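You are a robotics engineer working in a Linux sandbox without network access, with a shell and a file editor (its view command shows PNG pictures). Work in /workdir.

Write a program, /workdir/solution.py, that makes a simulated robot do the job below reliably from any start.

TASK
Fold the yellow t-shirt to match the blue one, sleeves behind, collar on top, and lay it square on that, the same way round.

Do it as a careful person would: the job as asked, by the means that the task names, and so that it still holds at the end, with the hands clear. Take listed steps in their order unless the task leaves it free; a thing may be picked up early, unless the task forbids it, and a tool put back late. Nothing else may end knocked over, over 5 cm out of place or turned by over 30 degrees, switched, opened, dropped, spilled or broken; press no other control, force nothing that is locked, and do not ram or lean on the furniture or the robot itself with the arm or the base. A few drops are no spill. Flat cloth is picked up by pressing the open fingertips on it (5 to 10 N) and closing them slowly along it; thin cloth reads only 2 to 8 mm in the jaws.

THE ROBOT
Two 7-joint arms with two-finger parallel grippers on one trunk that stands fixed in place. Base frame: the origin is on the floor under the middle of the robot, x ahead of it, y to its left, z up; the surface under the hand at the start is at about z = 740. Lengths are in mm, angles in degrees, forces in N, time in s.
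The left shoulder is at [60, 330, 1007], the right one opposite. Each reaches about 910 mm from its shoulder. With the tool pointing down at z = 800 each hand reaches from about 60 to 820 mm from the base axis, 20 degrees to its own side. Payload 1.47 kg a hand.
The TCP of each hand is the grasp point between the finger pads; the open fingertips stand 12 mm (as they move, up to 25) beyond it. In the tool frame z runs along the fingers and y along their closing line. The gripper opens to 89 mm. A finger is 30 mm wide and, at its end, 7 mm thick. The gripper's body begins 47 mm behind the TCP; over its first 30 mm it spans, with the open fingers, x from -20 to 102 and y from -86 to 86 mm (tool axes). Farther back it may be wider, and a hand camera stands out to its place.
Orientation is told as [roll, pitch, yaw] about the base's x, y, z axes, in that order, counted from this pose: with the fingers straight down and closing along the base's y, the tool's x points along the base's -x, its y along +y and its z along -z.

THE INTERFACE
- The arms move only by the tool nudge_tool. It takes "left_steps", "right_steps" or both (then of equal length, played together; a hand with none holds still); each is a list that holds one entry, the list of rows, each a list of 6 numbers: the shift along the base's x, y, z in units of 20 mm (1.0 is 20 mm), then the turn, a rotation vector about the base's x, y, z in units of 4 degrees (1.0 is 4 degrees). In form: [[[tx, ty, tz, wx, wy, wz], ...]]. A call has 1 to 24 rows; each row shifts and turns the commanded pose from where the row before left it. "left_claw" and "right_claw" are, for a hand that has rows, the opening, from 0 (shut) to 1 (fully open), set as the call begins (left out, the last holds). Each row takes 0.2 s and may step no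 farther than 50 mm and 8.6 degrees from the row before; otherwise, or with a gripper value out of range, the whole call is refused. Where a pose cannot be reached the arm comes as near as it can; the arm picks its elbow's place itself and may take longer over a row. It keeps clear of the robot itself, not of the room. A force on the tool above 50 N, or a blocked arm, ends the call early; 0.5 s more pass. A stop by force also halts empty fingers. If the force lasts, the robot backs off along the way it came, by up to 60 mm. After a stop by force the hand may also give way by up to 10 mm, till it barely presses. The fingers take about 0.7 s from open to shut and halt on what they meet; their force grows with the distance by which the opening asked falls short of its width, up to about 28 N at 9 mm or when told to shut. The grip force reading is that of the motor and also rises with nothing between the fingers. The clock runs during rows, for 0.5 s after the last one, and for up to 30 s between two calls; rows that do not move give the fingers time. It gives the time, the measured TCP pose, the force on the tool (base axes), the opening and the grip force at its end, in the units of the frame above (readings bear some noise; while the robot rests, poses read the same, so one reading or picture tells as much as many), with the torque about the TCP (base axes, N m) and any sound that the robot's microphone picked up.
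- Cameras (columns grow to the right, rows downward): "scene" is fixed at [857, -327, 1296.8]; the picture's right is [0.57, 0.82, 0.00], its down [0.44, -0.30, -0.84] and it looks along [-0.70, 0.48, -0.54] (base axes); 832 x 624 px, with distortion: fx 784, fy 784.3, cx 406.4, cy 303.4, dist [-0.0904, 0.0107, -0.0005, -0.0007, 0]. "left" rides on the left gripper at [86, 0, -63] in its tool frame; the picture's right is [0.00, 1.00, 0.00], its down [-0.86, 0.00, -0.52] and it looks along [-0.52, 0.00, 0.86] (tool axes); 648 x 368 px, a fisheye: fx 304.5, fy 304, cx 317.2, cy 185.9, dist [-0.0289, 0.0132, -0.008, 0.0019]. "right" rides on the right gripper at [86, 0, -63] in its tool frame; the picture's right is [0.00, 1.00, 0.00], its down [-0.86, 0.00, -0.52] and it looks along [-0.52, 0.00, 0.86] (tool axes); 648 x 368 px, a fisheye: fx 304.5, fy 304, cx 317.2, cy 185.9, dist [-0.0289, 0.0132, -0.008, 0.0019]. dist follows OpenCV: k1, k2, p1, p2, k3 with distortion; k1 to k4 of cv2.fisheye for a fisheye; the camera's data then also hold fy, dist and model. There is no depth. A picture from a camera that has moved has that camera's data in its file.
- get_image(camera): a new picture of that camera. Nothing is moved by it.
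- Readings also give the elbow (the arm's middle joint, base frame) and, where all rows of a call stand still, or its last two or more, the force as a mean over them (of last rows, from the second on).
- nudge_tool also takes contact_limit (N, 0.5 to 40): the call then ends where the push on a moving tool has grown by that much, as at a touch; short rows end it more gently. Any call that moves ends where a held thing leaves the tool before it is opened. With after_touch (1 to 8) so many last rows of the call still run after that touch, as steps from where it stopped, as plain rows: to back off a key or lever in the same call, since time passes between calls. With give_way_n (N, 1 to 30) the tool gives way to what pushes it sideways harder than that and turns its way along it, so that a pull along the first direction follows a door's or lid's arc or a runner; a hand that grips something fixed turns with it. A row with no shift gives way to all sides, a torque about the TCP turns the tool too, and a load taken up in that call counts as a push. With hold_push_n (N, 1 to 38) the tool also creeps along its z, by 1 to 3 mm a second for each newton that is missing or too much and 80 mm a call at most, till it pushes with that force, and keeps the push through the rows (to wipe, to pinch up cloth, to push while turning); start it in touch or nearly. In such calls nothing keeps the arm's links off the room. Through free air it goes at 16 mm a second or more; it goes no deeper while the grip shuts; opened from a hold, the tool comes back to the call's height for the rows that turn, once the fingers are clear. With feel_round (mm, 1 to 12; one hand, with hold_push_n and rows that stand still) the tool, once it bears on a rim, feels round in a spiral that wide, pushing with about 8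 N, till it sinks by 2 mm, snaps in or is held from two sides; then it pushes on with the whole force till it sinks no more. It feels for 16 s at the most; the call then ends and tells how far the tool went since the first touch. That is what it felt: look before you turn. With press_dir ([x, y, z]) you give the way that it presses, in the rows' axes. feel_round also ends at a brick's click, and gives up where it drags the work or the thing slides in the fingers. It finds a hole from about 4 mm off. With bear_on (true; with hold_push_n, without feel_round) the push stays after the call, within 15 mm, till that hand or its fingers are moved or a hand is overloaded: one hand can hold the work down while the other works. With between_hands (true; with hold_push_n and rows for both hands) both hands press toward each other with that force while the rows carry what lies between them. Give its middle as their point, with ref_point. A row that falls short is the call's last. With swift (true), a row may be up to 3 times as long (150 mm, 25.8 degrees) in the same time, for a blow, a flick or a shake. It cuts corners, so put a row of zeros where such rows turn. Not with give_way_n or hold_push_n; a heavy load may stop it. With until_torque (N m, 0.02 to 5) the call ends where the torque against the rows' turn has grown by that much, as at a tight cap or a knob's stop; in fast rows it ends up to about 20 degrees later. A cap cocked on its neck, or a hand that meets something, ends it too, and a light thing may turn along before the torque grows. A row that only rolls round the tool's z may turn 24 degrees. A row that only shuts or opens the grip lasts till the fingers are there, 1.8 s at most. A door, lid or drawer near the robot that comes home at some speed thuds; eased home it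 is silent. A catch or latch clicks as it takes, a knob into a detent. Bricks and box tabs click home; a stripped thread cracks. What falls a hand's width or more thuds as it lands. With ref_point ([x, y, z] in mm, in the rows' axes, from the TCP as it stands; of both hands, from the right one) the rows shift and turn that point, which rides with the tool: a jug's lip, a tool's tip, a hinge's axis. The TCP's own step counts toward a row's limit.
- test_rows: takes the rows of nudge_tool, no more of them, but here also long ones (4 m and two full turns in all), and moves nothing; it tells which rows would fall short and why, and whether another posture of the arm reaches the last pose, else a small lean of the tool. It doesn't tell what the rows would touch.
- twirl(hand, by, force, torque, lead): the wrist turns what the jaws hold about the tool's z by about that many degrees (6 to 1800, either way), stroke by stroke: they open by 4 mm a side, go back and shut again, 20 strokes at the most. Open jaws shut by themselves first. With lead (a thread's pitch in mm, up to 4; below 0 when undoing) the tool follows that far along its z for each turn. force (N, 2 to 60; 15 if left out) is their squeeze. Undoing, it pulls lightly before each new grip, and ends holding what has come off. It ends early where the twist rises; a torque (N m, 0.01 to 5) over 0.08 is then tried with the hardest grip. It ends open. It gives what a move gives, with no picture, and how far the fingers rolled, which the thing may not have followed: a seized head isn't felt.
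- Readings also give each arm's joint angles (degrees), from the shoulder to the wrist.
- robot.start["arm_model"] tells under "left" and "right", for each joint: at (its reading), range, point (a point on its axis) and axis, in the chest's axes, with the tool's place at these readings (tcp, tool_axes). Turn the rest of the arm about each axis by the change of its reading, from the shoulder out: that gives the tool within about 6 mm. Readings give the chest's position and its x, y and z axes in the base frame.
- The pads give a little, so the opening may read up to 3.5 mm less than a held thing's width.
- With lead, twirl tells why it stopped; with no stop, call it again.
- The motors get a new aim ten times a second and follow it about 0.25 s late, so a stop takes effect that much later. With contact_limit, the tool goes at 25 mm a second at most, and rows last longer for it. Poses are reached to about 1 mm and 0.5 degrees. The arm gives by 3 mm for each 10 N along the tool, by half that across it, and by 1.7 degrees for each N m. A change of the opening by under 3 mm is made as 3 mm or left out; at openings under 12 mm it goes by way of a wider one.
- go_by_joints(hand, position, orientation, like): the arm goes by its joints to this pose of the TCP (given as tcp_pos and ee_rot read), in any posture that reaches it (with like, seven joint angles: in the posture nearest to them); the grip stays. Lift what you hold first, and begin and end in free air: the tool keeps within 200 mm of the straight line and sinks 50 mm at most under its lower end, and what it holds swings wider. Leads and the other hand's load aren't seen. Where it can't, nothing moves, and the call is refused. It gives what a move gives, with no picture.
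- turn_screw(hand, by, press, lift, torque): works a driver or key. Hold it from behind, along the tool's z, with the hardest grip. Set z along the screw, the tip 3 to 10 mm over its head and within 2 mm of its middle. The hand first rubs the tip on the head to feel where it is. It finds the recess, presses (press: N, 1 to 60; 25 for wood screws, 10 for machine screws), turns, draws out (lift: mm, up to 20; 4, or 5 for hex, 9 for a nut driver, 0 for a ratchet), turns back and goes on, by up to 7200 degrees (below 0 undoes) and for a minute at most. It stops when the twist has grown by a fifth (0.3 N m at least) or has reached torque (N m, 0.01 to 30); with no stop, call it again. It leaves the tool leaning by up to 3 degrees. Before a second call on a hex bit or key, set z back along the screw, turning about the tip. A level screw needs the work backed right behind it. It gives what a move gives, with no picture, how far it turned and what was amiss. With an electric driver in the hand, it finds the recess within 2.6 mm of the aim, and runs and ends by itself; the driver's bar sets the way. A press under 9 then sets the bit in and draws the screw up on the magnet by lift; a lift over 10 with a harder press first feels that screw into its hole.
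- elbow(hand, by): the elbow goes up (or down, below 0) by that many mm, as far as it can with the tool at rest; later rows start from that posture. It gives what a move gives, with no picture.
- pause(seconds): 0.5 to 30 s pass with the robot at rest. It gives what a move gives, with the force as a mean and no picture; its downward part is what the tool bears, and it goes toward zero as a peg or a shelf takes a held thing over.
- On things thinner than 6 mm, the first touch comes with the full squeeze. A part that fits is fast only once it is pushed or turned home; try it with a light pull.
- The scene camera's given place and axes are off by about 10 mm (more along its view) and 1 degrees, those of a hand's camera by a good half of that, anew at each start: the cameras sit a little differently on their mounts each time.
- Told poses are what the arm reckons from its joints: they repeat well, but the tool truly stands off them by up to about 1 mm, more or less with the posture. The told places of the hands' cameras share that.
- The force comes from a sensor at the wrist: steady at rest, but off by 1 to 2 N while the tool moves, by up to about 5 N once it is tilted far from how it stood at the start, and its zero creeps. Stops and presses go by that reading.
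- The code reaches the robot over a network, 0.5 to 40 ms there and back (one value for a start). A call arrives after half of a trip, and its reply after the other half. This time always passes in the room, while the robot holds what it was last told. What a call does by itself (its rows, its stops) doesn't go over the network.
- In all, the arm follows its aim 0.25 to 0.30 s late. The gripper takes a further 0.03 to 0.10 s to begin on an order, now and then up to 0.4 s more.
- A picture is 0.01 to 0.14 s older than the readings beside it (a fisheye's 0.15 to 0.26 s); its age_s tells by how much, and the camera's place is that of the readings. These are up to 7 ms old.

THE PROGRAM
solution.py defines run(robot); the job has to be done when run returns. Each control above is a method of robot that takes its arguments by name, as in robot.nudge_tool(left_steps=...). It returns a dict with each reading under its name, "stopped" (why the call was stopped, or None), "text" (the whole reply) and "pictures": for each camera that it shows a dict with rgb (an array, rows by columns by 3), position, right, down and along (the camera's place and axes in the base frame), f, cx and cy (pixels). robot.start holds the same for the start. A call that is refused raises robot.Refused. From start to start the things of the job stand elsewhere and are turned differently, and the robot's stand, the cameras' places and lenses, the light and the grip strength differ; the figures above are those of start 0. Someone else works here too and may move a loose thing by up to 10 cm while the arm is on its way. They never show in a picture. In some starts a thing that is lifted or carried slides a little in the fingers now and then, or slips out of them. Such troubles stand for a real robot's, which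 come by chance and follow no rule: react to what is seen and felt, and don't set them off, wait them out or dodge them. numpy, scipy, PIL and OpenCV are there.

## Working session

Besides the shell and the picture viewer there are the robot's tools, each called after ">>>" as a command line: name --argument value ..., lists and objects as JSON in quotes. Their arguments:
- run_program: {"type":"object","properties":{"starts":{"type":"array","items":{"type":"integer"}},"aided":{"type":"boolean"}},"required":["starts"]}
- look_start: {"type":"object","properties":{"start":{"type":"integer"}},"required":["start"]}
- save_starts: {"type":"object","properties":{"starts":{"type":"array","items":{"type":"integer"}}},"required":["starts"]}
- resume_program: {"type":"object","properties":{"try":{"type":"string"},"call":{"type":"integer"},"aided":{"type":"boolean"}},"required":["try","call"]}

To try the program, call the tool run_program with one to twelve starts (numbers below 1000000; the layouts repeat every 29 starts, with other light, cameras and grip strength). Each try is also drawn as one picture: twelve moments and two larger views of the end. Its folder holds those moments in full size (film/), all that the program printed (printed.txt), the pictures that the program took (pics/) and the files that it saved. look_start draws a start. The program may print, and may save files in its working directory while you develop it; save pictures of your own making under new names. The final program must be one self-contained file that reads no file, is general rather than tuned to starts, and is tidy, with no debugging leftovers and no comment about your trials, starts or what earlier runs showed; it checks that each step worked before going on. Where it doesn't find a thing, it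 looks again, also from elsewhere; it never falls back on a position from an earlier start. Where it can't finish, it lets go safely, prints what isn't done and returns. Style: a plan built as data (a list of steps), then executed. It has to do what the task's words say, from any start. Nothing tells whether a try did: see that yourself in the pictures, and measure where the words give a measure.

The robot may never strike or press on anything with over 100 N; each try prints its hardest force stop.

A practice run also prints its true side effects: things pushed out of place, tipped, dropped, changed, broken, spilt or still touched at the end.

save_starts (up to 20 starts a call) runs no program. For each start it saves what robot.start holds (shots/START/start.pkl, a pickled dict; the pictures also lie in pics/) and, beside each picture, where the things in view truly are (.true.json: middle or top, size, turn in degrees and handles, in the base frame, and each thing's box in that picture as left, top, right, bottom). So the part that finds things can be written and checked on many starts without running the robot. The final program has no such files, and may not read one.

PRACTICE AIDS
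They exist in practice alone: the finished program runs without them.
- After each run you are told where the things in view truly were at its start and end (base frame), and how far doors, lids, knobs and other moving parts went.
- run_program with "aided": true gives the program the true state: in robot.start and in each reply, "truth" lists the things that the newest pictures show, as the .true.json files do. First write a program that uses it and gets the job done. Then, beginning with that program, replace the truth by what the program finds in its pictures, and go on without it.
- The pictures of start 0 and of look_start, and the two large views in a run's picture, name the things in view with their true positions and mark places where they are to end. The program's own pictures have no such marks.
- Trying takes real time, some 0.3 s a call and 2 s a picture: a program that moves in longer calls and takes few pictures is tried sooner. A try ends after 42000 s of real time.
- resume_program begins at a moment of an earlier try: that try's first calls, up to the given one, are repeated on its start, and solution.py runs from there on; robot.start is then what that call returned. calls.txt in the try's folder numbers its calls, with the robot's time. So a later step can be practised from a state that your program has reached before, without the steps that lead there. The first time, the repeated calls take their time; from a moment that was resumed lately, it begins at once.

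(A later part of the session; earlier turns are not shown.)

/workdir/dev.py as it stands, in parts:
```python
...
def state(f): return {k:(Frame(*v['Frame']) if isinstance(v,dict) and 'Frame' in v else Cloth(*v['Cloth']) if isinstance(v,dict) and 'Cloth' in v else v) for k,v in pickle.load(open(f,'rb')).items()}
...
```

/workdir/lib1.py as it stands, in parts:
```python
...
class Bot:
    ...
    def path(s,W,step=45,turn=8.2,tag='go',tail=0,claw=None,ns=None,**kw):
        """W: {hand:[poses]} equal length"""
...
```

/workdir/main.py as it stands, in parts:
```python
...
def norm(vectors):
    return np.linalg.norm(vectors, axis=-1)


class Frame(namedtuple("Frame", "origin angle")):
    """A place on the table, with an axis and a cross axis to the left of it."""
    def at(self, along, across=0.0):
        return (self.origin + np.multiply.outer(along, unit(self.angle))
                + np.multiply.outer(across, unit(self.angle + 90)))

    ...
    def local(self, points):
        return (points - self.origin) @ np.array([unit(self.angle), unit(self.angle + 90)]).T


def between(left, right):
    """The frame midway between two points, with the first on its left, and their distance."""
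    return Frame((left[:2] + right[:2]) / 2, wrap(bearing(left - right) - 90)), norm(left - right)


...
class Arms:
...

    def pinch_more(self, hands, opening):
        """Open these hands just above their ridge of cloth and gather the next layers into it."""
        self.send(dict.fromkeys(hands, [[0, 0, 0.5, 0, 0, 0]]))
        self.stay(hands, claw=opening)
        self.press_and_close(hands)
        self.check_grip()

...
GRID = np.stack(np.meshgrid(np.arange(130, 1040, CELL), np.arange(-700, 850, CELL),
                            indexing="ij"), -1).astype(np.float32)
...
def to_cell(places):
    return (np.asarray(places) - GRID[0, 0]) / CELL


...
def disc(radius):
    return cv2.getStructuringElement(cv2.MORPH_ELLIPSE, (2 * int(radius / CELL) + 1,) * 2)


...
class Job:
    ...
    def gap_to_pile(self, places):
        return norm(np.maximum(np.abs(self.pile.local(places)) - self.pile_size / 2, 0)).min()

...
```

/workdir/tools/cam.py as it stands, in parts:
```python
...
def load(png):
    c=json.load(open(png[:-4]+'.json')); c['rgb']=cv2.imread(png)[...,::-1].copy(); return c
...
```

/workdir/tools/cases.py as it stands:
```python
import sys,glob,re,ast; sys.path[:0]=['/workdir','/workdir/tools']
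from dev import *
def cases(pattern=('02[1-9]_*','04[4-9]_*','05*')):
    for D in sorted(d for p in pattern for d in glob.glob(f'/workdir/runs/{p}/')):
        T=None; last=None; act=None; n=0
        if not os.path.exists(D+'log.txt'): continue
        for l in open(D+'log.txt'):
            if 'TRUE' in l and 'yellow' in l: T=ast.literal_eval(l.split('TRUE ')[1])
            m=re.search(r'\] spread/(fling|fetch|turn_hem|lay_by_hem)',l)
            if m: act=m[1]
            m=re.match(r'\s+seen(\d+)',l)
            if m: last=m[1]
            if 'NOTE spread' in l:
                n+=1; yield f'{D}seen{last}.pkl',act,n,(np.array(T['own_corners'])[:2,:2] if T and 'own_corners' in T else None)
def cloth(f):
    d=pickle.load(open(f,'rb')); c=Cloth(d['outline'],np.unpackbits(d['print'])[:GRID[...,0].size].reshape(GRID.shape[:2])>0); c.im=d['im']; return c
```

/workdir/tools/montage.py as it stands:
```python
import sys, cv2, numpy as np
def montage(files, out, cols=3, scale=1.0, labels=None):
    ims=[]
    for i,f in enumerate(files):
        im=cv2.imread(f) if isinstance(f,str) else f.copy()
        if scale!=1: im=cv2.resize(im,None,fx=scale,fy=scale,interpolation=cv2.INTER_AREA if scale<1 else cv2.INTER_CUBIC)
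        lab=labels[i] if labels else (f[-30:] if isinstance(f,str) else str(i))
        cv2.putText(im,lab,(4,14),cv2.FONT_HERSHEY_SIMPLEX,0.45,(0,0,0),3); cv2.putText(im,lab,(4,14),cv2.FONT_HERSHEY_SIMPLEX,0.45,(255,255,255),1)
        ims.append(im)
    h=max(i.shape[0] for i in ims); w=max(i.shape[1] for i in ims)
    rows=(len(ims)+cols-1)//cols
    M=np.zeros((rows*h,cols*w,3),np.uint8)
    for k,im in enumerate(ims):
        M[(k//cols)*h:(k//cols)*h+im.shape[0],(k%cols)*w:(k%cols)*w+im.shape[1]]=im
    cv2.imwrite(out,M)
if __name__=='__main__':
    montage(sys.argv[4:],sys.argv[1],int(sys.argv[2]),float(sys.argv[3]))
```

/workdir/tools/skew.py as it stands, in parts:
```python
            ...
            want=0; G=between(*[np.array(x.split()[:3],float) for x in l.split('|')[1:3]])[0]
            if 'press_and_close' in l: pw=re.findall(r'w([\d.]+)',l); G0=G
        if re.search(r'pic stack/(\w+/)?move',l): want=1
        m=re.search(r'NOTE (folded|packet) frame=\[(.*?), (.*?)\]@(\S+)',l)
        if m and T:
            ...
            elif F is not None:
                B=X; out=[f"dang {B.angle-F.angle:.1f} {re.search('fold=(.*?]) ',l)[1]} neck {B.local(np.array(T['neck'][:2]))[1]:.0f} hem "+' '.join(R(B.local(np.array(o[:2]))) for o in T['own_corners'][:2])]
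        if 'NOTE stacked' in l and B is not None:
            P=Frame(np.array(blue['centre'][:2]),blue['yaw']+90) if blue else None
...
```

View /tmp/a.png

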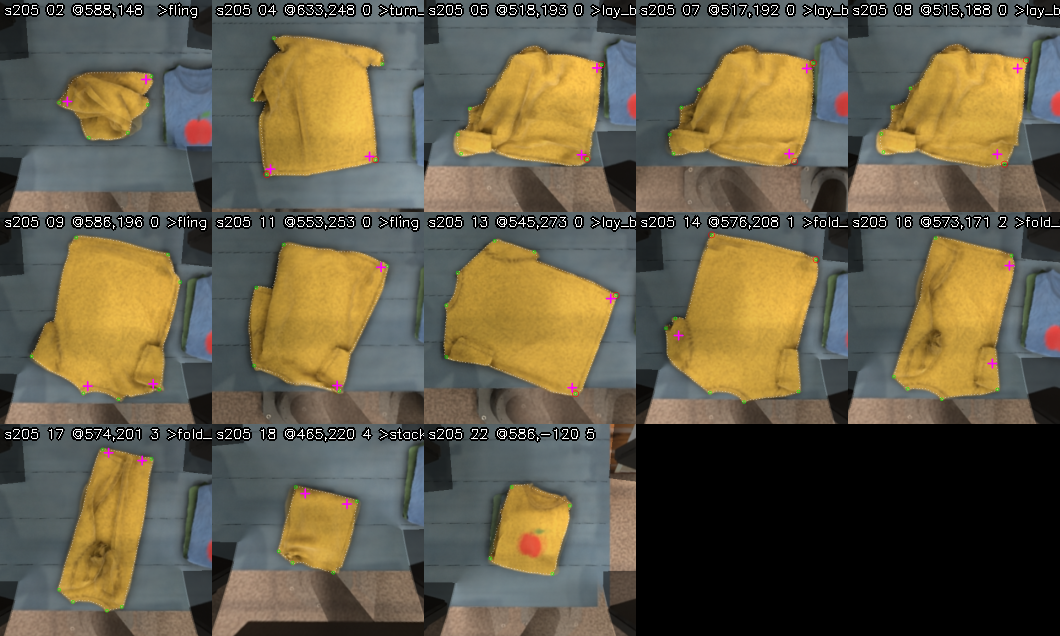

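```bash
cd /workdir && cat > /tmp/gap.py <<'E'
import sys,glob,re; sys.path[:0]=['/workdir','/workdir/tools']
from dev import *
class Q(Job):
    def __init__(s): pass
for D in sorted(glob.glob('runs/04[456]_*/')):
    q=Q(); q.__dict__.update(state(D+'s0_0.state')); out=[]; prev=None
    for l in open(D+'log.txt'):
        m=re.search(r'\] (spread/(\w+)|fold_side|fold_hem|stack).*(press_and_close|turn_hem/release) ',l)
        if m:
            g=[np.array(x.split()[:3],float) for x in l.split('|')[1:3] if int(x.split()[2])<830]
            k=(m[2] or m[1])[:6]+m[3][0]
            if k!=prev:
                v=min(q.gap_to_pile(p[:2]) for p in g)
                if v<60 or m[3][0]=='t': out.append(f'{k}:{v:.0f}'+(f'(span{norm(g[0]-g[1]):.0f})' if m[3][0]=='t' else ''))
            prev=k
        elif 'STAGE' in l: prev=None
    print(D[5:],int(D.split('start')[1][:-1])%29,*out)
E
python3 /tmp/gap.py; for s in 220 192; do grep -v "go_home\|photograph" runs/046_start$s/log.txt | grep -A1 "stack/l\|NOTE packet" | sed 's/ J[-0-9,]*//g' | sed "s/.*'own_corners'//" | cut -c1-170 | head -42; done
```

```text
044_start118/ 2 flingp:51 flingp:32 lay_byp:41 fold_sp:39
044_start126/ 10
044_start128/ 12 fold_sp:41
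044_start129/ 13
044_start131/ 15 lay_byp:58
044_start132/ 16 fold_sp:48
044_start133/ 17
044_start136/ 20
044_start139/ 23 fold_sp:39
044_start140/ 24
044_start143/ 27
044_start144/ 28 fold_sp:53
045_start145/ 0 fold_sp:59
045_start146/ 1
045_start148/ 3
045_start149/ 4 flingp:51 lay_byp:58 flingp:57 flingp:42 flingp:11 fold_sp:52 flingp:1
045_start150/ 5 fold_sp:55
045_start151/ 6 flingp:0 flingp:30 lay_byp:52
045_start152/ 7 lay_byp:60
045_start153/ 8
045_start154/ 9 fold_sp:25
045_start156/ 11 fold_sp:59
045_start163/ 18
045_start164/ 19 flingp:24 fold_sp:40
046_start174/ 0
046_start176/ 2 flingp:53 fold_sp:33 flingp:0
046_start177/ 3
046_start178/ 4 flingp:52 flingp:0 fold_sp:50
046_start180/ 6
046_start191/ 17 flingp:0
046_start192/ 18 flingp:0
046_start198/ 24
046_start202/ 28 flingp:0
046_start205/ 2 flingp:53 lay_byp:25 lay_byp:29 lay_byp:31 fold_sp:44
046_start207/ 4 flingp:53
046_start220/ 17
   NOTE packet frame=[388.0, 402.0]@-17.4 size=[206, 180] local=[114, 3] fold=[214, 216, 214] widths=[[89, 90, 91, 89], [98, 91, 83, 80]] hem=[13, 13, 13]
STAGE 3 -> 4
--
#164 [1798 375.0] stack/lift_packet/take/hover/move | 484 437 868 -107 -10 -33 F0 w34.0 | 450 320 868 72 11 33 F0 w34.0 
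#165 [1799 376.1] stack/lift_packet/take/pinch/move | 486 435 798 -108 -11 -33 F0 w34.0 | 450 320 798 73 11 33 F0 w34.0 
#166 [1827 378.2] stack/lift_packet/take/pinch/move | 486 434 759 -107 -11 -33 F1 w34.0 | 449 320 759 72 10 33 F2 w34.0 
#167 [1850 379.4] stack/lift_packet/take/pinch/press_and_close | 486 435 756 -107 -11 -33 F4 w34.0 | 449 320 755 72 10 33 F2 w34.3 
#168 [1870 380.5] stack/lift_packet/take/pinch/press_and_close | 486 435 756 -107 -11 -33 F6 w34.0 | 450 320 753 72 10 34 F5 w34.3 
#169 [1992 386.2] stack/lift_packet/take/pinch/press_and_close | 486 434 756 -107 -10 -33 F7 w7.1 | 450 321 753 72 10 34 F7 w7.1 
#170 [2044 389.0] stack/lift_packet/move | 409 459 1058 -107 -10 -33 F-1 w6.8 | 372 342 1055 73 10 33 F-0 w6.8 
#171 pic stack/lift_packet/move 206_scene.png
: [[384.0, 461.0, 864.0], [353.0, 392.0, 884.0], [333.0, 347.0, 959.0], [380.0, 382.0, 953.0]], 'lies_open': 0.1, 'neck': [378.0, 396.0, 858.0]}
#172 [2125 394.1] stack/lay_on_pile/move | 553 114 1039 -71 11 -33 F1 w6.5 | 593 -1 1040 109 -11 33 F0 w6.5 
#173 pic stack/lay_on_pile/move 208_scene.png
: [[541.0, 107.0, 844.0], [561.0, 25.0, 865.0], [564.0, -17.0, 935.0], [580.0, 37.0, 930.0]], 'lies_open': 0.09, 'neck': [578.0, 48.0, 838.0]}
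#174 [2143 395.3] stack/lay_on_pile/move | 525 106 978 -71 11 -33 F-0 w6.5 | 565 -11 978 109 -11 33 F0 w6.5 
#175 pic stack/lay_on_pile/move 210_scene.png
: [[515.0, 97.0, 787.0], [521.0, 11.0, 805.0], [541.0, -31.0, 872.0], [545.0, 28.0, 867.0]], 'lies_open': 0.11, 'neck': [570.0, 44.0, 782.0]}
#176 [2202 398.3] stack/lay_on_pile/move | 362 48 808 -74 12 -18 F1 w6.5 | 400 -66 807 112 7 48 F1 w6.0 
#177 pic stack/lay_on_pile/move 212_scene.png
: [[505.0, 98.0, 786.0], [516.0, 2.0, 787.0], [467.0, -47.0, 796.0], [477.0, 14.0, 802.0]], 'lies_open': 0.25, 'neck': [551.0, 41.0, 783.0]}
#178 [2220 399.3] stack/lay_on_pile/release | 361 48 807 -74 12 -18 F0 w26.4 | 400 -66 807 112 7 48 F0 w26.0 
#179 [2243 401.4] stack/lay_on_pile/release/move | 326 36 921 -74 12 -18 F0 w26.4 | 366 -78 921 116 1 47 F0 w26.0 
: [[506.0, 98.0, 786.0], [515.0, 3.0, 786.0], [467.0, -47.0, 797.0], [477.0, 14.0, 802.0]], 'lies_open': 0.26, 'neck': [551.0, 41.0, 783.0]}
   NOTE packet frame=[448.0, 0.0]@-0.5 size=[210, 169] local=[112, 2] fold=[215, 216, 217] widths=[[81, 86, 84, 85], [89, 86, 84, 84]] hem=[10, 7, 16]
STAGE 3 -> 4
--
#165 [1860 363.9] stack/lift_packet/take/hover/move | 534 60 868 -90 0 -35 F-2 w33.6 | 535 -59 869 89 1 35 F0 w34.0 
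#166 [1861 365.0] stack/lift_packet/take/pinch/move | 536 60 799 -90 0 -35 F-2 w33.6 | 534 -60 798 89 0 35 F0 w34.0 
#167 [1886 367.3] stack/lift_packet/take/pinch/move | 535 59 759 -91 0 -35 F0 w33.6 | 535 -60 759 89 0 35 F2 w34.0 
#168 [1904 368.5] stack/lift_packet/take/pinch/press_and_close | 536 59 755 -90 0 -35 F7 w34.0 | 535 -60 756 89 0 35 F4 w34.4 
#169 [1945 370.2] stack/lift_packet/take/pinch/press_and_close | 535 58 756 -91 0 -35 F6 w8.4 | 535 -59 756 90 0 35 F8 w7.6 
#170 [2004 373.0] stack/lift_packet/move | 455 61 1059 -90 -1 -35 F-2 w7.6 | 454 -60 1060 89 0 35 F-1 w7.6 
#171 pic stack/lift_packet/move 207_scene.png
: [[421.0, 32.0, 876.0], [426.0, -27.0, 875.0], [449.0, -34.0, 960.0], [444.0, 40.0, 980.0]], 'lies_open': 0.09, 'neck': [440.0, 6.0, 868.0]}
#172 [2087 377.4] stack/lay_on_pile/move | 623 -261 1042 -100 7 -46 F-3 w7.2 | 573 -370 1042 65 15 32 F0 w7.2 
#173 pic stack/lay_on_pile/move 209_scene.png
: [[589.0, -281.0, 855.0], [568.0, -339.0, 854.0], [583.0, -349.0, 939.0], [612.0, -282.0, 956.0]], 'lies_open': 0.08, 'neck': [597.0, -311.0, 846.0]}
#174 [2112 378.8] stack/lay_on_pile/move | 695 -294 970 -88 28 -52 F-2 w7.2 | 644 -404 969 65 15 32 F-0 w7.2 
#175 pic stack/lay_on_pile/move 211_scene.png
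: [[664.0, -322.0, 784.0], [646.0, -383.0, 787.0], [649.0, -384.0, 861.0], [689.0, -319.0, 881.0]], 'lies_open': 0.09, 'neck': [693.0, -358.0, 783.0]}
#176 [2171 381.4] stack/lay_on_pile/move | 569 -235 809 -116 7 -43 F-0 w7.2 | 516 -345 808 65 37 22 F1 w7.2 
#177 pic stack/lay_on_pile/move 213_scene.png
: [[657.0, -320.0, 786.0], [639.0, -381.0, 787.0], [594.0, -357.0, 793.0], [604.0, -285.0, 802.0]], 'lies_open': 0.21, 'neck': [680.0, -355.0, 783.0]}
#178 [2191 382.4] stack/lay_on_pile/release | 569 -235 807 -115 7 -42 F-2 w27.2 | 517 -345 808 66 37 22 F0 w27.2 
#179 [2209 384.3] stack/lay_on_pile/release/move | 536 -219 921 -115 7 -42 F-3 w27.2 | 483 -330 920 68 33 24 F-0 w27.2 
: [[657.0, -320.0, 786.0], [639.0, -381.0, 786.0], [594.0, -357.0, 793.0], [605.0, -285.0, 803.0]], 'lies_open': 0.24, 'neck': [680.0, -355.0, 783.0]}
--
   NOTE packet frame=[591.0, -313.0]@-23.0 size=[214, 165] local=[245, -316] fold=[461, 448, 450] widths=[[0, 0, 0, 0], [0, 0, 0, 0]] hem=[100, 100, 100]
STAGE 4 -> 0
--
   NOTE packet frame=[453.0, 24.0]@3.8 size=[213, 194] local=[112, 11] fold=[216, 217, 216] widths=[[96, 97, 94, 92], [96, 96, 97, 97]] hem=[6, 12, 5]
STAGE 3 -> 4
--
#342 [3413 740.0] stack/lift_packet/take/hover/move | 535 90 869 -86 3 -35 F-2 w34.0 | 543 -31 868 93 -2 35 F-0 w33.6 
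#343 [3413 741.1] stack/lift_packet/take/pinch/move | 535 90 798 -86 2 -35 F-2 w34.0 | 544 -30 798 94 -2 35 F-0 w33.6 
#344 [3429 743.2] stack/lift_packet/take/pinch/move | 537 90 759 -86 2 -35 F-1 w34.0 | 544 -29 758 94 -2 35 F1 w33.6 
#345 [3443 744.4] stack/lift_packet/take/pinch/press_and_close | 537 89 755 -86 2 -35 F7 w34.4 | 544 -29 756 94 -2 35 F5 w34.0 
#346 [3572 750.1] stack/lift_packet/take/pinch/press_and_close | 537 89 755 -87 2 -35 F7 w6.8 | 544 -29 756 94 -3 35 F6 w8.0 
#347 [3625 752.9] stack/lift_packet/move | 455 86 1059 -86 2 -35 F-3 w6.8 | 464 -35 1059 94 -2 35 F-1 w7.2 
#348 pic stack/lift_packet/move 396_scene.png
: [[442.0, 45.0, 871.0], [436.0, -24.0, 875.0], [443.0, 39.0, 947.0], [464.0, 4.0, 925.0]], 'lies_open': 0.09, 'neck': [468.0, 22.0, 846.0]}
#349 [3686 757.3] stack/lay_on_pile/move | 617 -258 1040 -101 5 -45 F-3 w6.8 | 565 -367 1040 64 15 32 F-0 w7.2 
#350 pic stack/lay_on_pile/move 398_scene.png
: [[594.0, -304.0, 853.0], [555.0, -357.0, 853.0], [595.0, -300.0, 924.0], [597.0, -340.0, 903.0]], 'lies_open': 0.09, 'neck': [616.0, -328.0, 828.0]}
#351 [3714 759.4] stack/lay_on_pile/move | 694 -295 968 -89 27 -52 F-4 w6.4 | 641 -404 969 64 15 32 F0 w7.2 
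```

```bash
cd /workdir && ls runs/046_start220/pics | tail -12 | tr '\n' ' '; cat > /tmp/v.py <<'E'
import sys,glob,json; sys.path[:0]=['/workdir','/workdir/tools']
import cv2,numpy as np
from montage import montage
def crop(f,P,r=170):
    d=json.load(open(f[:-4]+'.json')); q=np.array(P)-d['position']; x,y,z=[q@d[k] for k in('right','down','along')]
    u,v=int(d['cx']+d['f']*x/z),int(d['cy']+d['f']*y/z); im=np.pad(cv2.imread(f),((r,r),(r,r),(0,0))); return im[max(v,0):v+2*r,max(u,0):u+2*r].copy()
if __name__=='__main__':
  D='runs/046_start220/pics/'; ims=[crop(D+f'{n}_scene.png',P) for n,P in[(206,(390,400,950)),(208,(570,50,930)),(210,(540,50,880)),(212,(450,20,820))]]
  D2='runs/046_start191/pics/'; fs=sorted(glob.glob(D2+'*scene.png'))[-4:]; ims+=[crop(f,P) for f,P in zip(fs,[(390,400,950),(570,50,930),(540,50,880),(450,20,820)])]
  for d in D,D2:
    fs=sorted(glob.glob(d+'*t.png')); ims+=[cv2.imread(f)[14:354,154:494].copy() for f in fs[-2:]]
  montage(ims,'/tmp/a.png',4,1.3,['']*12)
E
python3 /tmp/v.py
```

```text
218_left.json 218_left.png 219_right.json 219_right.png 226_left.json 226_left.png 227_right.json 227_right.png 231_left.json 231_left.png 236_left.json 236_left.png 
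```

View /tmp/a.png

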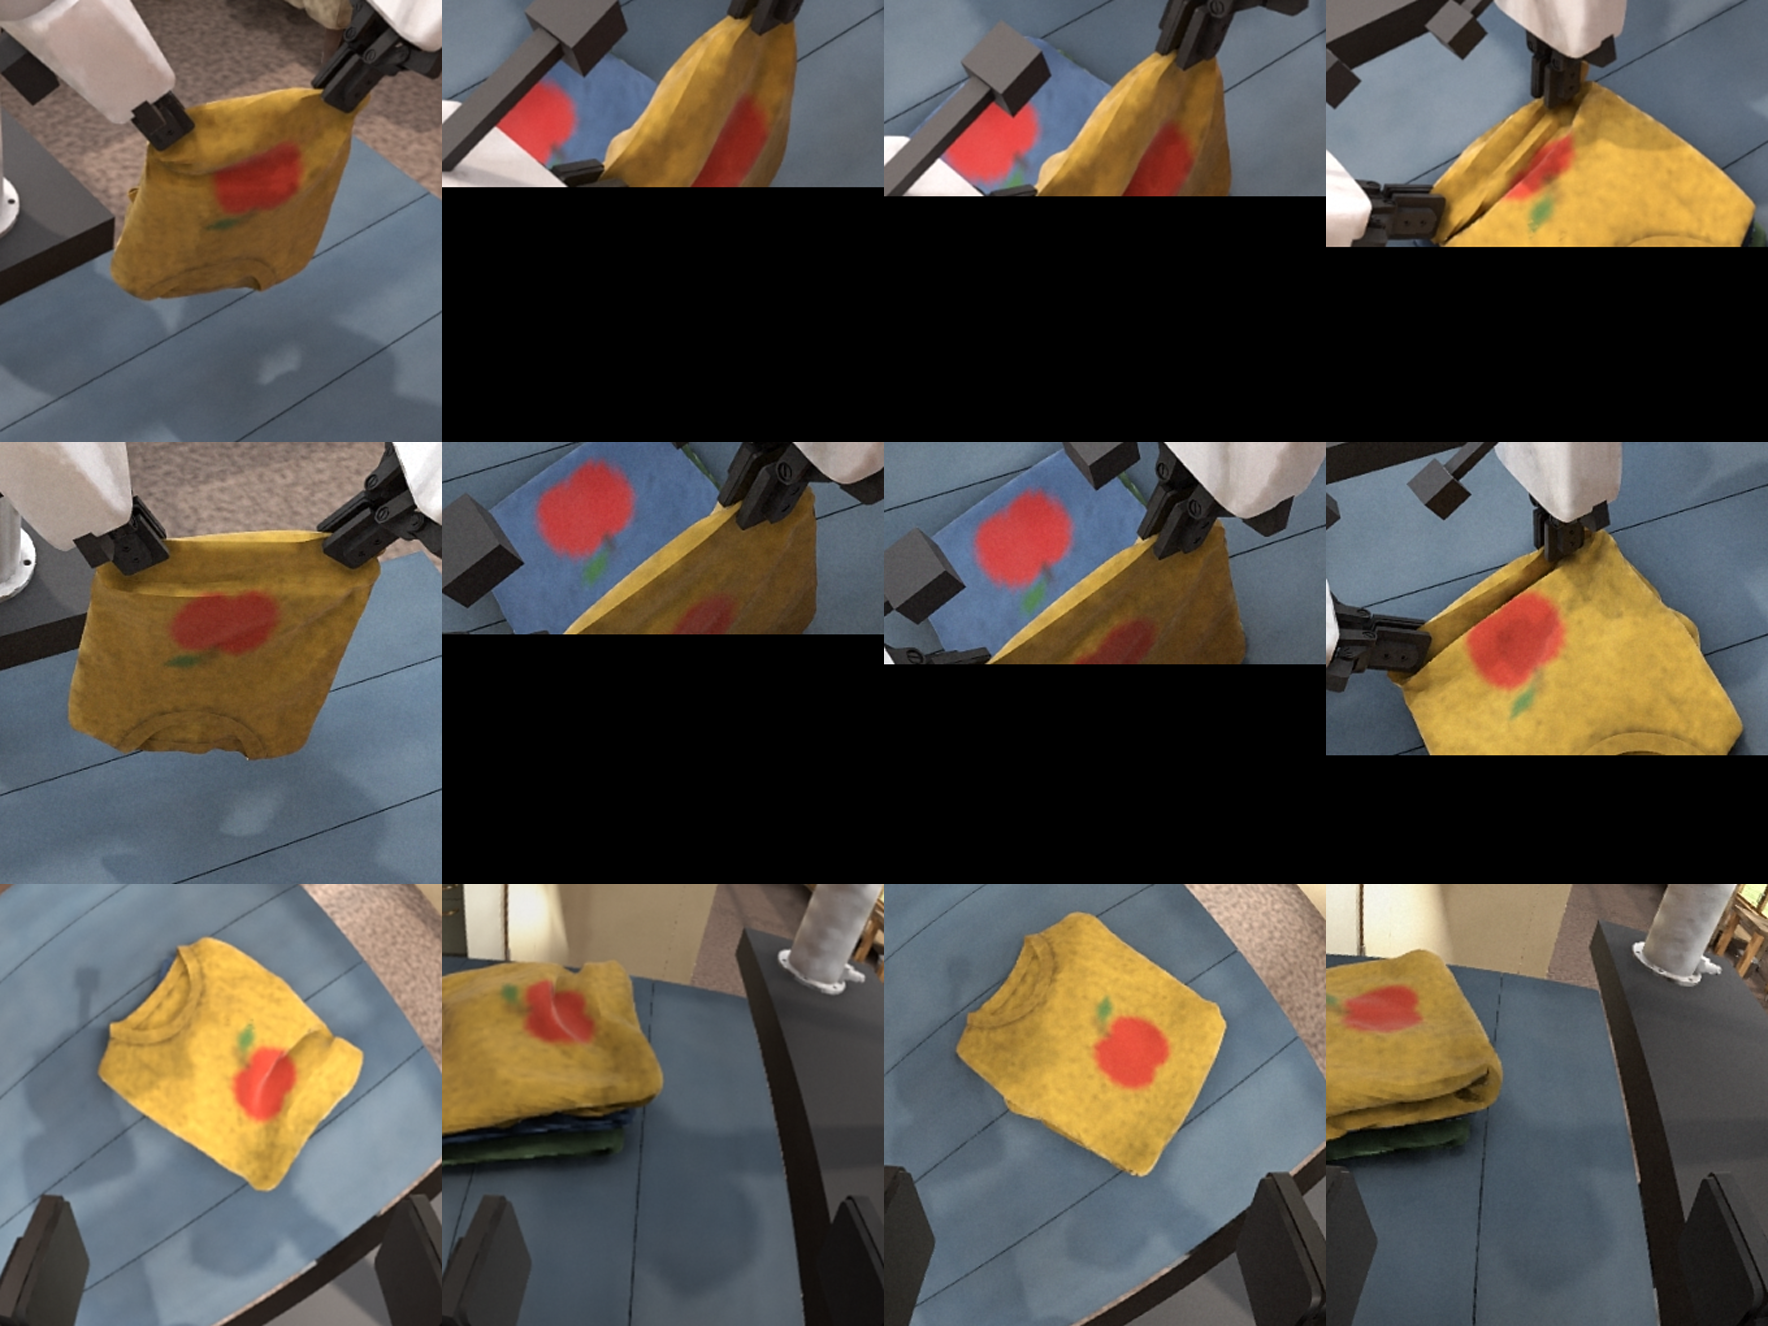

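```bash
cd /workdir && cat > /tmp/sm.py <<'E'
import sys,glob,re,ast; sys.path[:0]=['/workdir','/workdir/tools']
from cases import *; from montage import montage
R=[]
for D in sorted(glob.glob('runs/04[4-9]_*/')):
    S=state(max(glob.glob(D+'*.state'),key=lambda f:int(f.split('_')[-1][:-6]))); L=open(D+'log.txt').read().splitlines(); P=S['pile']; T=None
    for i,l in enumerate(L):
        if 'TRUE' in l and 'yellow' in l: T=ast.literal_eval(l.split('TRUE ')[1])
        if 'NOTE stacked' in l:
            c=cloth(D+L[i-1].split()[0]+'.pkl'); loc=P.local(c.outline)
            ap=P.local(GRID[c.print]); sd=ap.std(0)
            g=np.log(cv2.GaussianBlur(c.im[...,1].astype('f4'),(0,0),1.5)+4)
            bh=cv2.morphologyEx(g,cv2.MORPH_BLACKHAT,disc(7.5))
            G=P.local(GRID)
            inner=(c.depths>14)&(G[...,0]<loc[:,0].max()-75)&(norm(G-ap.mean(0))>46)&(norm(G-ap.mean(0)-[43,-15])>27)
            v=np.sort(bh[inner])[-60]
            u,w=np.meshgrid(np.arange(130,-140,-1),np.arange(120,-120,-1),indexing='ij'); cc=to_cell(P.at(u,w)).astype('f4')
            im=cv2.remap(c.im,cc[...,1],cc[...,0],cv2.INTER_CUBIC)[...,::-1].copy()
            R.append((v,sd[0]/sd[1],D[5:].replace('start',''),len(ap)*2.25,T and T['top_z'],im))
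R.sort(key=lambda r:-r[0])
for r in R: print(f'{r[0]:.3f} {r[1]:.2f}',*r[2:5])
montage([r[5] for r in R[:14]],'/tmp/a.png',7,1,[f'{r[2]} {r[0]:.3f} {r[1]:.2f}' for r in R[:14]])
E
python3 /tmp/sm.py
```

```text
0.120 0.69 046_220/ 2310.75 827.0
0.094 0.76 046_192/ 2648.25 828.0
0.094 0.85 046_176/ 2740.5 823.0
0.092 0.89 045_151/ 2909.25 None
0.073 0.85 044_129/ 2877.75 822.0
0.072 0.86 045_149/ 2700.0 None
0.070 0.87 045_154/ 2706.75 None
0.064 0.85 046_191/ 2947.5 817.0
0.061 0.85 045_163/ 2846.25 None
0.061 0.90 046_192/ 2835.0 827.0
0.060 0.86 045_151/ 2988.0 None
0.059 0.81 045_153/ 2934.0 None
0.059 0.83 046_207/ 2751.75 816.0
0.057 0.77 044_126/ 2686.5 819.0
0.055 0.82 044_131/ 2823.75 817.0
0.055 0.89 046_174/ 2974.5 821.0
0.055 0.87 046_177/ 2868.75 817.0
0.054 0.82 046_198/ 2916.0 822.0
0.053 0.83 045_148/ 2882.25 None
0.053 0.85 045_152/ 2828.25 None
0.052 0.88 044_139/ 2956.5 818.0
0.052 0.91 046_191/ 2724.75 822.0
0.052 0.89 045_156/ 3055.5 None
0.052 0.87 046_202/ 2983.5 818.0
0.051 0.88 045_145/ 2963.25 None
0.051 0.86 046_178/ 2774.25 819.0
0.051 0.85 045_164/ 2918.25 None
0.051 0.85 045_146/ 2945.25 None
0.049 0.87 044_118/ 2841.75 819.0
0.048 0.88 044_136/ 2965.5 818.0
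0.048 0.84 044_132/ 3100.5 819.0
0.047 0.84 046_180/ 2666.25 821.0
0.047 0.91 045_150/ 2943.0 None
0.047 0.89 046_205/ 2774.25 824.0
0.046 0.86 044_128/ 3037.5 818.0
0.046 0.87 044_140/ 2938.5 825.0
0.045 0.80 044_143/ 2700.0 818.0
0.045 0.86 044_144/ 2943.0 823.0
0.043 0.86 046_178/ 2751.75 818.0
0.043 0.81 046_176/ 2650.5 829.0
0.042 0.85 044_133/ 2803.5 819.0
0.041 0.87 046_202/ 3003.75 822.0
```

View /tmp/a.png

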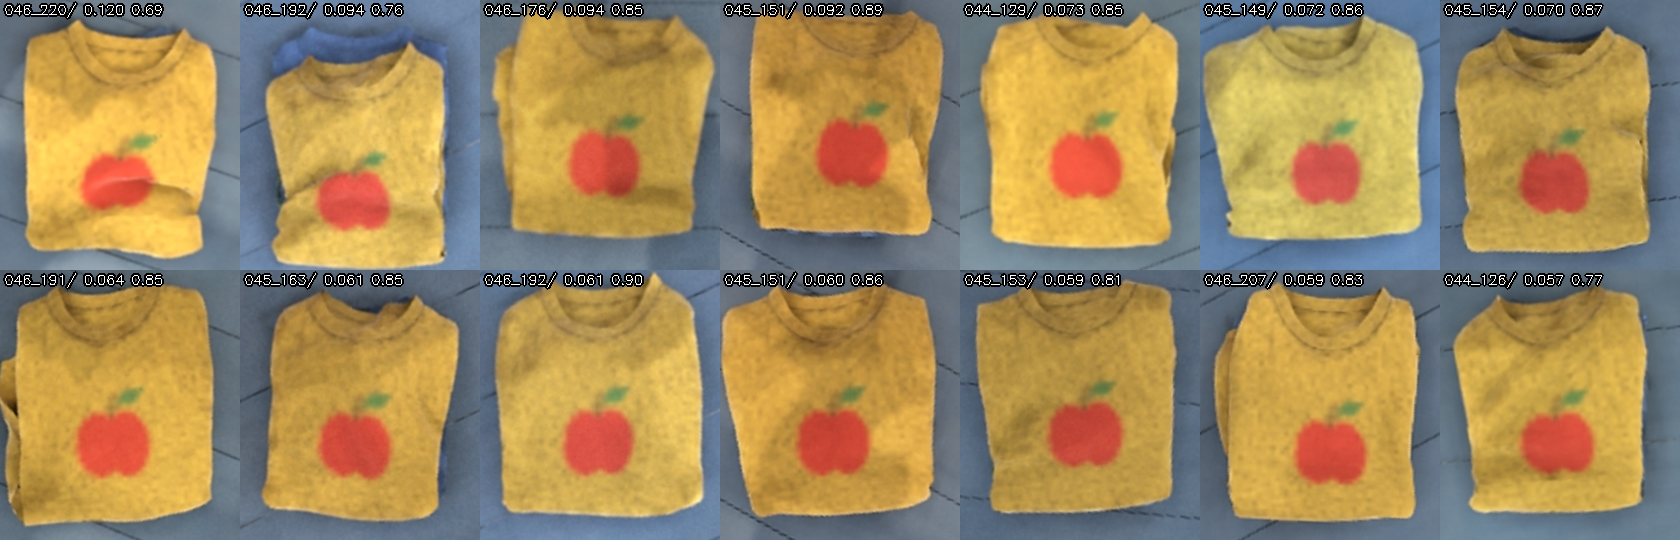

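```bash
cd /workdir && cat > tools/skew2.py <<'E'
import sys,re,ast,glob; sys.path.insert(0,'/workdir')
from main import *
rows=[]
for d in sys.argv[1:]:
    T=None; want=0; more=0
    for l in open(d+'/log.txt'):
        if 'TRUE' in l and 'yellow' in l:
            T=ast.literal_eval(l.split('TRUE ')[1])
            if want and 'neck' in T:
                G=between(*H)[0]; z=np.mean([h[2] for h in H]); n=G.local(np.array(T['neck'][:2]))[1]-n0; dep=z-T['neck'][2]; oc=np.array(T['own_corners'])
                hs=G.local(oc[:2,:2].mean(0))[1]-h0[:,1].mean()
                rows.append((n,f"{d[5:].replace('start','')} n0 {n0:3.0f} dn {n:3.0f} dh {hs:3.0f} dep {dep:.0f} hemdep {z-oc[0,2]:.0f},{z-oc[1,2]:.0f} hem0 {h0[0,0]:.0f},{h0[0,1]:.0f} {h0[1,0]:.0f},{h0[1,1]:.0f} w {'/'.join(pw)} z {P0[0][2]:.0f}/{P0[1][2]:.0f} fold {fold} size {size} dang {dang:.1f} more {more} top {top}"))
            want=0
        if '|' in l and 'stack' in l:
            H=[np.array(x.split()[:3],float) for x in l.split('|')[1:3]]
            if 'press_and_close' in l: pw=re.findall(r'w([\d.]+)',l); P0=H; more=int('pinch_more' in l)
        if 'pic stack/lift_packet/move' in l: want=1
        m=re.search(r'NOTE (folded|packet) frame=\[(.*?), (.*?)\]@(\S+)',l)
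        if m and T:
            B=Frame(np.array([float(m[2]),float(m[3])]),float(m[4]))
            if m[1]=='folded': F=B; continue
            n0=B.local(np.array(T['neck'][:2]))[1]; h0=B.local(np.array(T['own_corners'])[:2,:2]); fold=re.search('fold=(.*?]) ',l)[1]; size=re.search('size=(.*?]) ',l)[1]; dang=B.angle-F.angle; top=T['top_z']
for r in sorted(rows): print(r[1])
E
python3 tools/skew2.py runs/04[46]_*
```

```text
046_176 n0   5 dn -26 dh  18 dep 208 hemdep 195,186 hem0 -96,20 -88,-28 w 7.2/8.1 z 756/757 fold [208, 208, 208] size [213, 181] dang 0.0 more 0 top 781.0
044_144 n0  -9 dn -18 dh  13 dep 215 hemdep 190,185 hem0 -90,21 -76,-28 w 6.0/6.4 z 755/757 fold [217, 219, 219] size [214, 175] dang -1.5 more 0 top 778.0
044_131 n0  -3 dn -13 dh   6 dep 206 hemdep 192,184 hem0 -90,-1 -91,-23 w 7.2/6.4 z 756/752 fold [210, 211, 210] size [210, 178] dang 1.5 more 1 top 780.0
046_191 n0   8 dn -11 dh  14 dep 202 hemdep 168,178 hem0 -84,14 -90,-10 w 6.4/7.2 z 756/756 fold [207, 211, 210] size [206, 182] dang 0.5 more 0 top 778.0
044_133 n0  -4 dn -11 dh  23 dep 211 hemdep 186,179 hem0 -90,6 -81,-13 w 6.1/7.5 z 755/755 fold [209, 214, 211] size [212, 174] dang 2.0 more 0 top 780.0
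044_140 n0  -0 dn  -9 dh   5 dep 208 hemdep 184,182 hem0 -93,29 -97,-18 w 8.2/6.5 z 756/755 fold [214, 217, 218] size [210, 175] dang 0.5 more 0 top 780.0
044_132 n0  -1 dn  -8 dh   4 dep 208 hemdep 170,186 hem0 -71,41 -95,-18 w 8.5/7.1 z 756/756 fold [214, 218, 217] size [212, 174] dang 0.5 more 0 top 783.0
046_205 n0  -2 dn  -8 dh   9 dep 210 hemdep 168,188 hem0 -80,6 -90,-24 w 5.6/7.2 z 757/755 fold [207, 208, 204] size [210, 180] dang -1.5 more 0 top 783.0
046_202 n0  -9 dn  -7 dh  32 dep 208 hemdep 190,192 hem0 -93,15 -88,-30 w 7.2/7.2 z 756/757 fold [212, 214, 214] size [208, 176] dang -2.5 more 0 top 780.0
046_174 n0  -1 dn  -5 dh  10 dep 212 hemdep 194,182 hem0 -95,9 -88,-27 w 6.4/7.5 z 756/755 fold [216, 215, 215] size [210, 182] dang -1.0 more 0 top 779.0
046_207 n0   2 dn  -4 dh  16 dep 209 hemdep 184,192 hem0 -98,27 -96,-18 w 8.8/7.7 z 759/756 fold [210, 211, 208] size [211, 180] dang 5.0 more 0 top 781.0
046_191 n0   1 dn  -1 dh  28 dep 212 hemdep 176,186 hem0 -76,7 -85,-19 w 6.4/6.0 z 756/756 fold [211, 212, 209] size [212, 180] dang 5.5 more 0 top 784.0
046_220 n0  -7 dn  -1 dh  18 dep 198 hemdep 192,172 hem0 -88,8 -92,-7 w 7.1/7.1 z 756/753 fold [214, 216, 214] size [206, 180] dang 1.0 more 0 top 781.0
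046_198 n0  -2 dn  -0 dh   6 dep 212 hemdep 189,186 hem0 -91,25 -95,-25 w 8.4/8.0 z 755/757 fold [217, 218, 216] size [217, 171] dang 0.0 more 0 top 782.0
044_129 n0  -5 dn   1 dh  19 dep 211 hemdep 184,182 hem0 -94,18 -93,-24 w 6.3/6.3 z 755/756 fold [214, 215, 213] size [215, 177] dang 1.0 more 0 top 776.0
046_202 n0  -3 dn   2 dh  20 dep 215 hemdep 191,194 hem0 -90,10 -92,-32 w 8.9/6.7 z 755/755 fold [215, 217, 214] size [210, 177] dang 0.0 more 0 top 779.0
046_177 n0  -8 dn   2 dh   8 dep 216 hemdep 174,176 hem0 -88,33 -71,-26 w 5.2/7.5 z 756/756 fold [216, 218, 214] size [221, 179] dang 0.0 more 0 top 789.0
044_128 n0   1 dn   3 dh  16 dep 210 hemdep 188,178 hem0 -97,22 -88,-22 w 5.3/6.5 z 755/755 fold [215, 216, 215] size [214, 177] dang 3.0 more 0 top 778.0
046_192 n0  -8 dn   4 dh   1 dep 213 hemdep 188,184 hem0 -93,6 -98,-36 w 6.8/8.0 z 755/756 fold [216, 217, 216] size [213, 194] dang 4.0 more 0 top 779.0
046_178 n0  -4 dn   7 dh   1 dep 208 hemdep 185,181 hem0 -85,50 -90,-32 w 7.7/6.6 z 756/757 fold [205, 210, 210] size [214, 178] dang -2.5 more 0 top 779.0
044_139 n0  -6 dn   7 dh  29 dep 211 hemdep 178,181 hem0 -88,5 -79,-55 w 7.2/6.5 z 757/756 fold [210, 213, 211] size [213, 182] dang 0.0 more 0 top 778.0
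046_180 n0 -10 dn   8 dh   5 dep 94 hemdep 90,92 hem0 -62,31 -85,-35 w 7.1/5.3 z 753/754 fold [211, 211, 210] size [219, 180] dang -1.5 more 0 top 790.0
046_176 n0   5 dn   8 dh   8 dep 200 hemdep 188,189 hem0 -99,10 -98,-15 w 6.3/7.5 z 755/754 fold [210, 211, 204] size [210, 178] dang 1.0 more 1 top 782.0
046_192 n0  -6 dn  11 dh   5 dep 192 hemdep 184,184 hem0 -95,11 -101,-17 w 8.4/7.6 z 756/756 fold [215, 216, 217] size [210, 169] dang -2.5 more 0 top 781.0
044_136 n0  -5 dn  13 dh  -2 dep 210 hemdep 188,190 hem0 -93,16 -92,-24 w 7.9/6.5 z 756/756 fold [217, 217, 215] size [210, 176] dang 1.0 more 0 top 777.0
046_180 n0  -3 dn  15 dh  16 dep 208 hemdep 172,160 hem0 -86,12 -69,-19 w 7.1/6.8 z 755/754 fold [218, 218, 213] size [218, 179] dang -1.0 more 1 top 782.0
044_143 n0  -6 dn  16 dh  19 dep 203 hemdep 187,189 hem0 -89,-3 -102,-27 w 7.3/6.6 z 755/756 fold [210, 211, 209] size [209, 175] dang 1.0 more 0 top 778.0
044_118 n0   1 dn  16 dh  11 dep 217 hemdep 196,181 hem0 -94,15 -69,-28 w 5.2/5.2 z 757/756 fold [215, 216, 213] size [218, 188] dang 0.5 more 0 top 783.0
044_126 n0  -7 dn  16 dh   9 dep 202 hemdep 184,188 hem0 -92,11 -93,-20 w 7.6/6.3 z 756/755 fold [207, 211, 210] size [209, 173] dang -1.0 more 0 top 780.0
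046_178 n0   0 dn  18 dh   5 dep 218 hemdep 185,172 hem0 -91,22 -82,-21 w 8.4/6.3 z 757/757 fold [212, 211, 210] size [212, 186] dang -2.5 more 0 top 780.0
```

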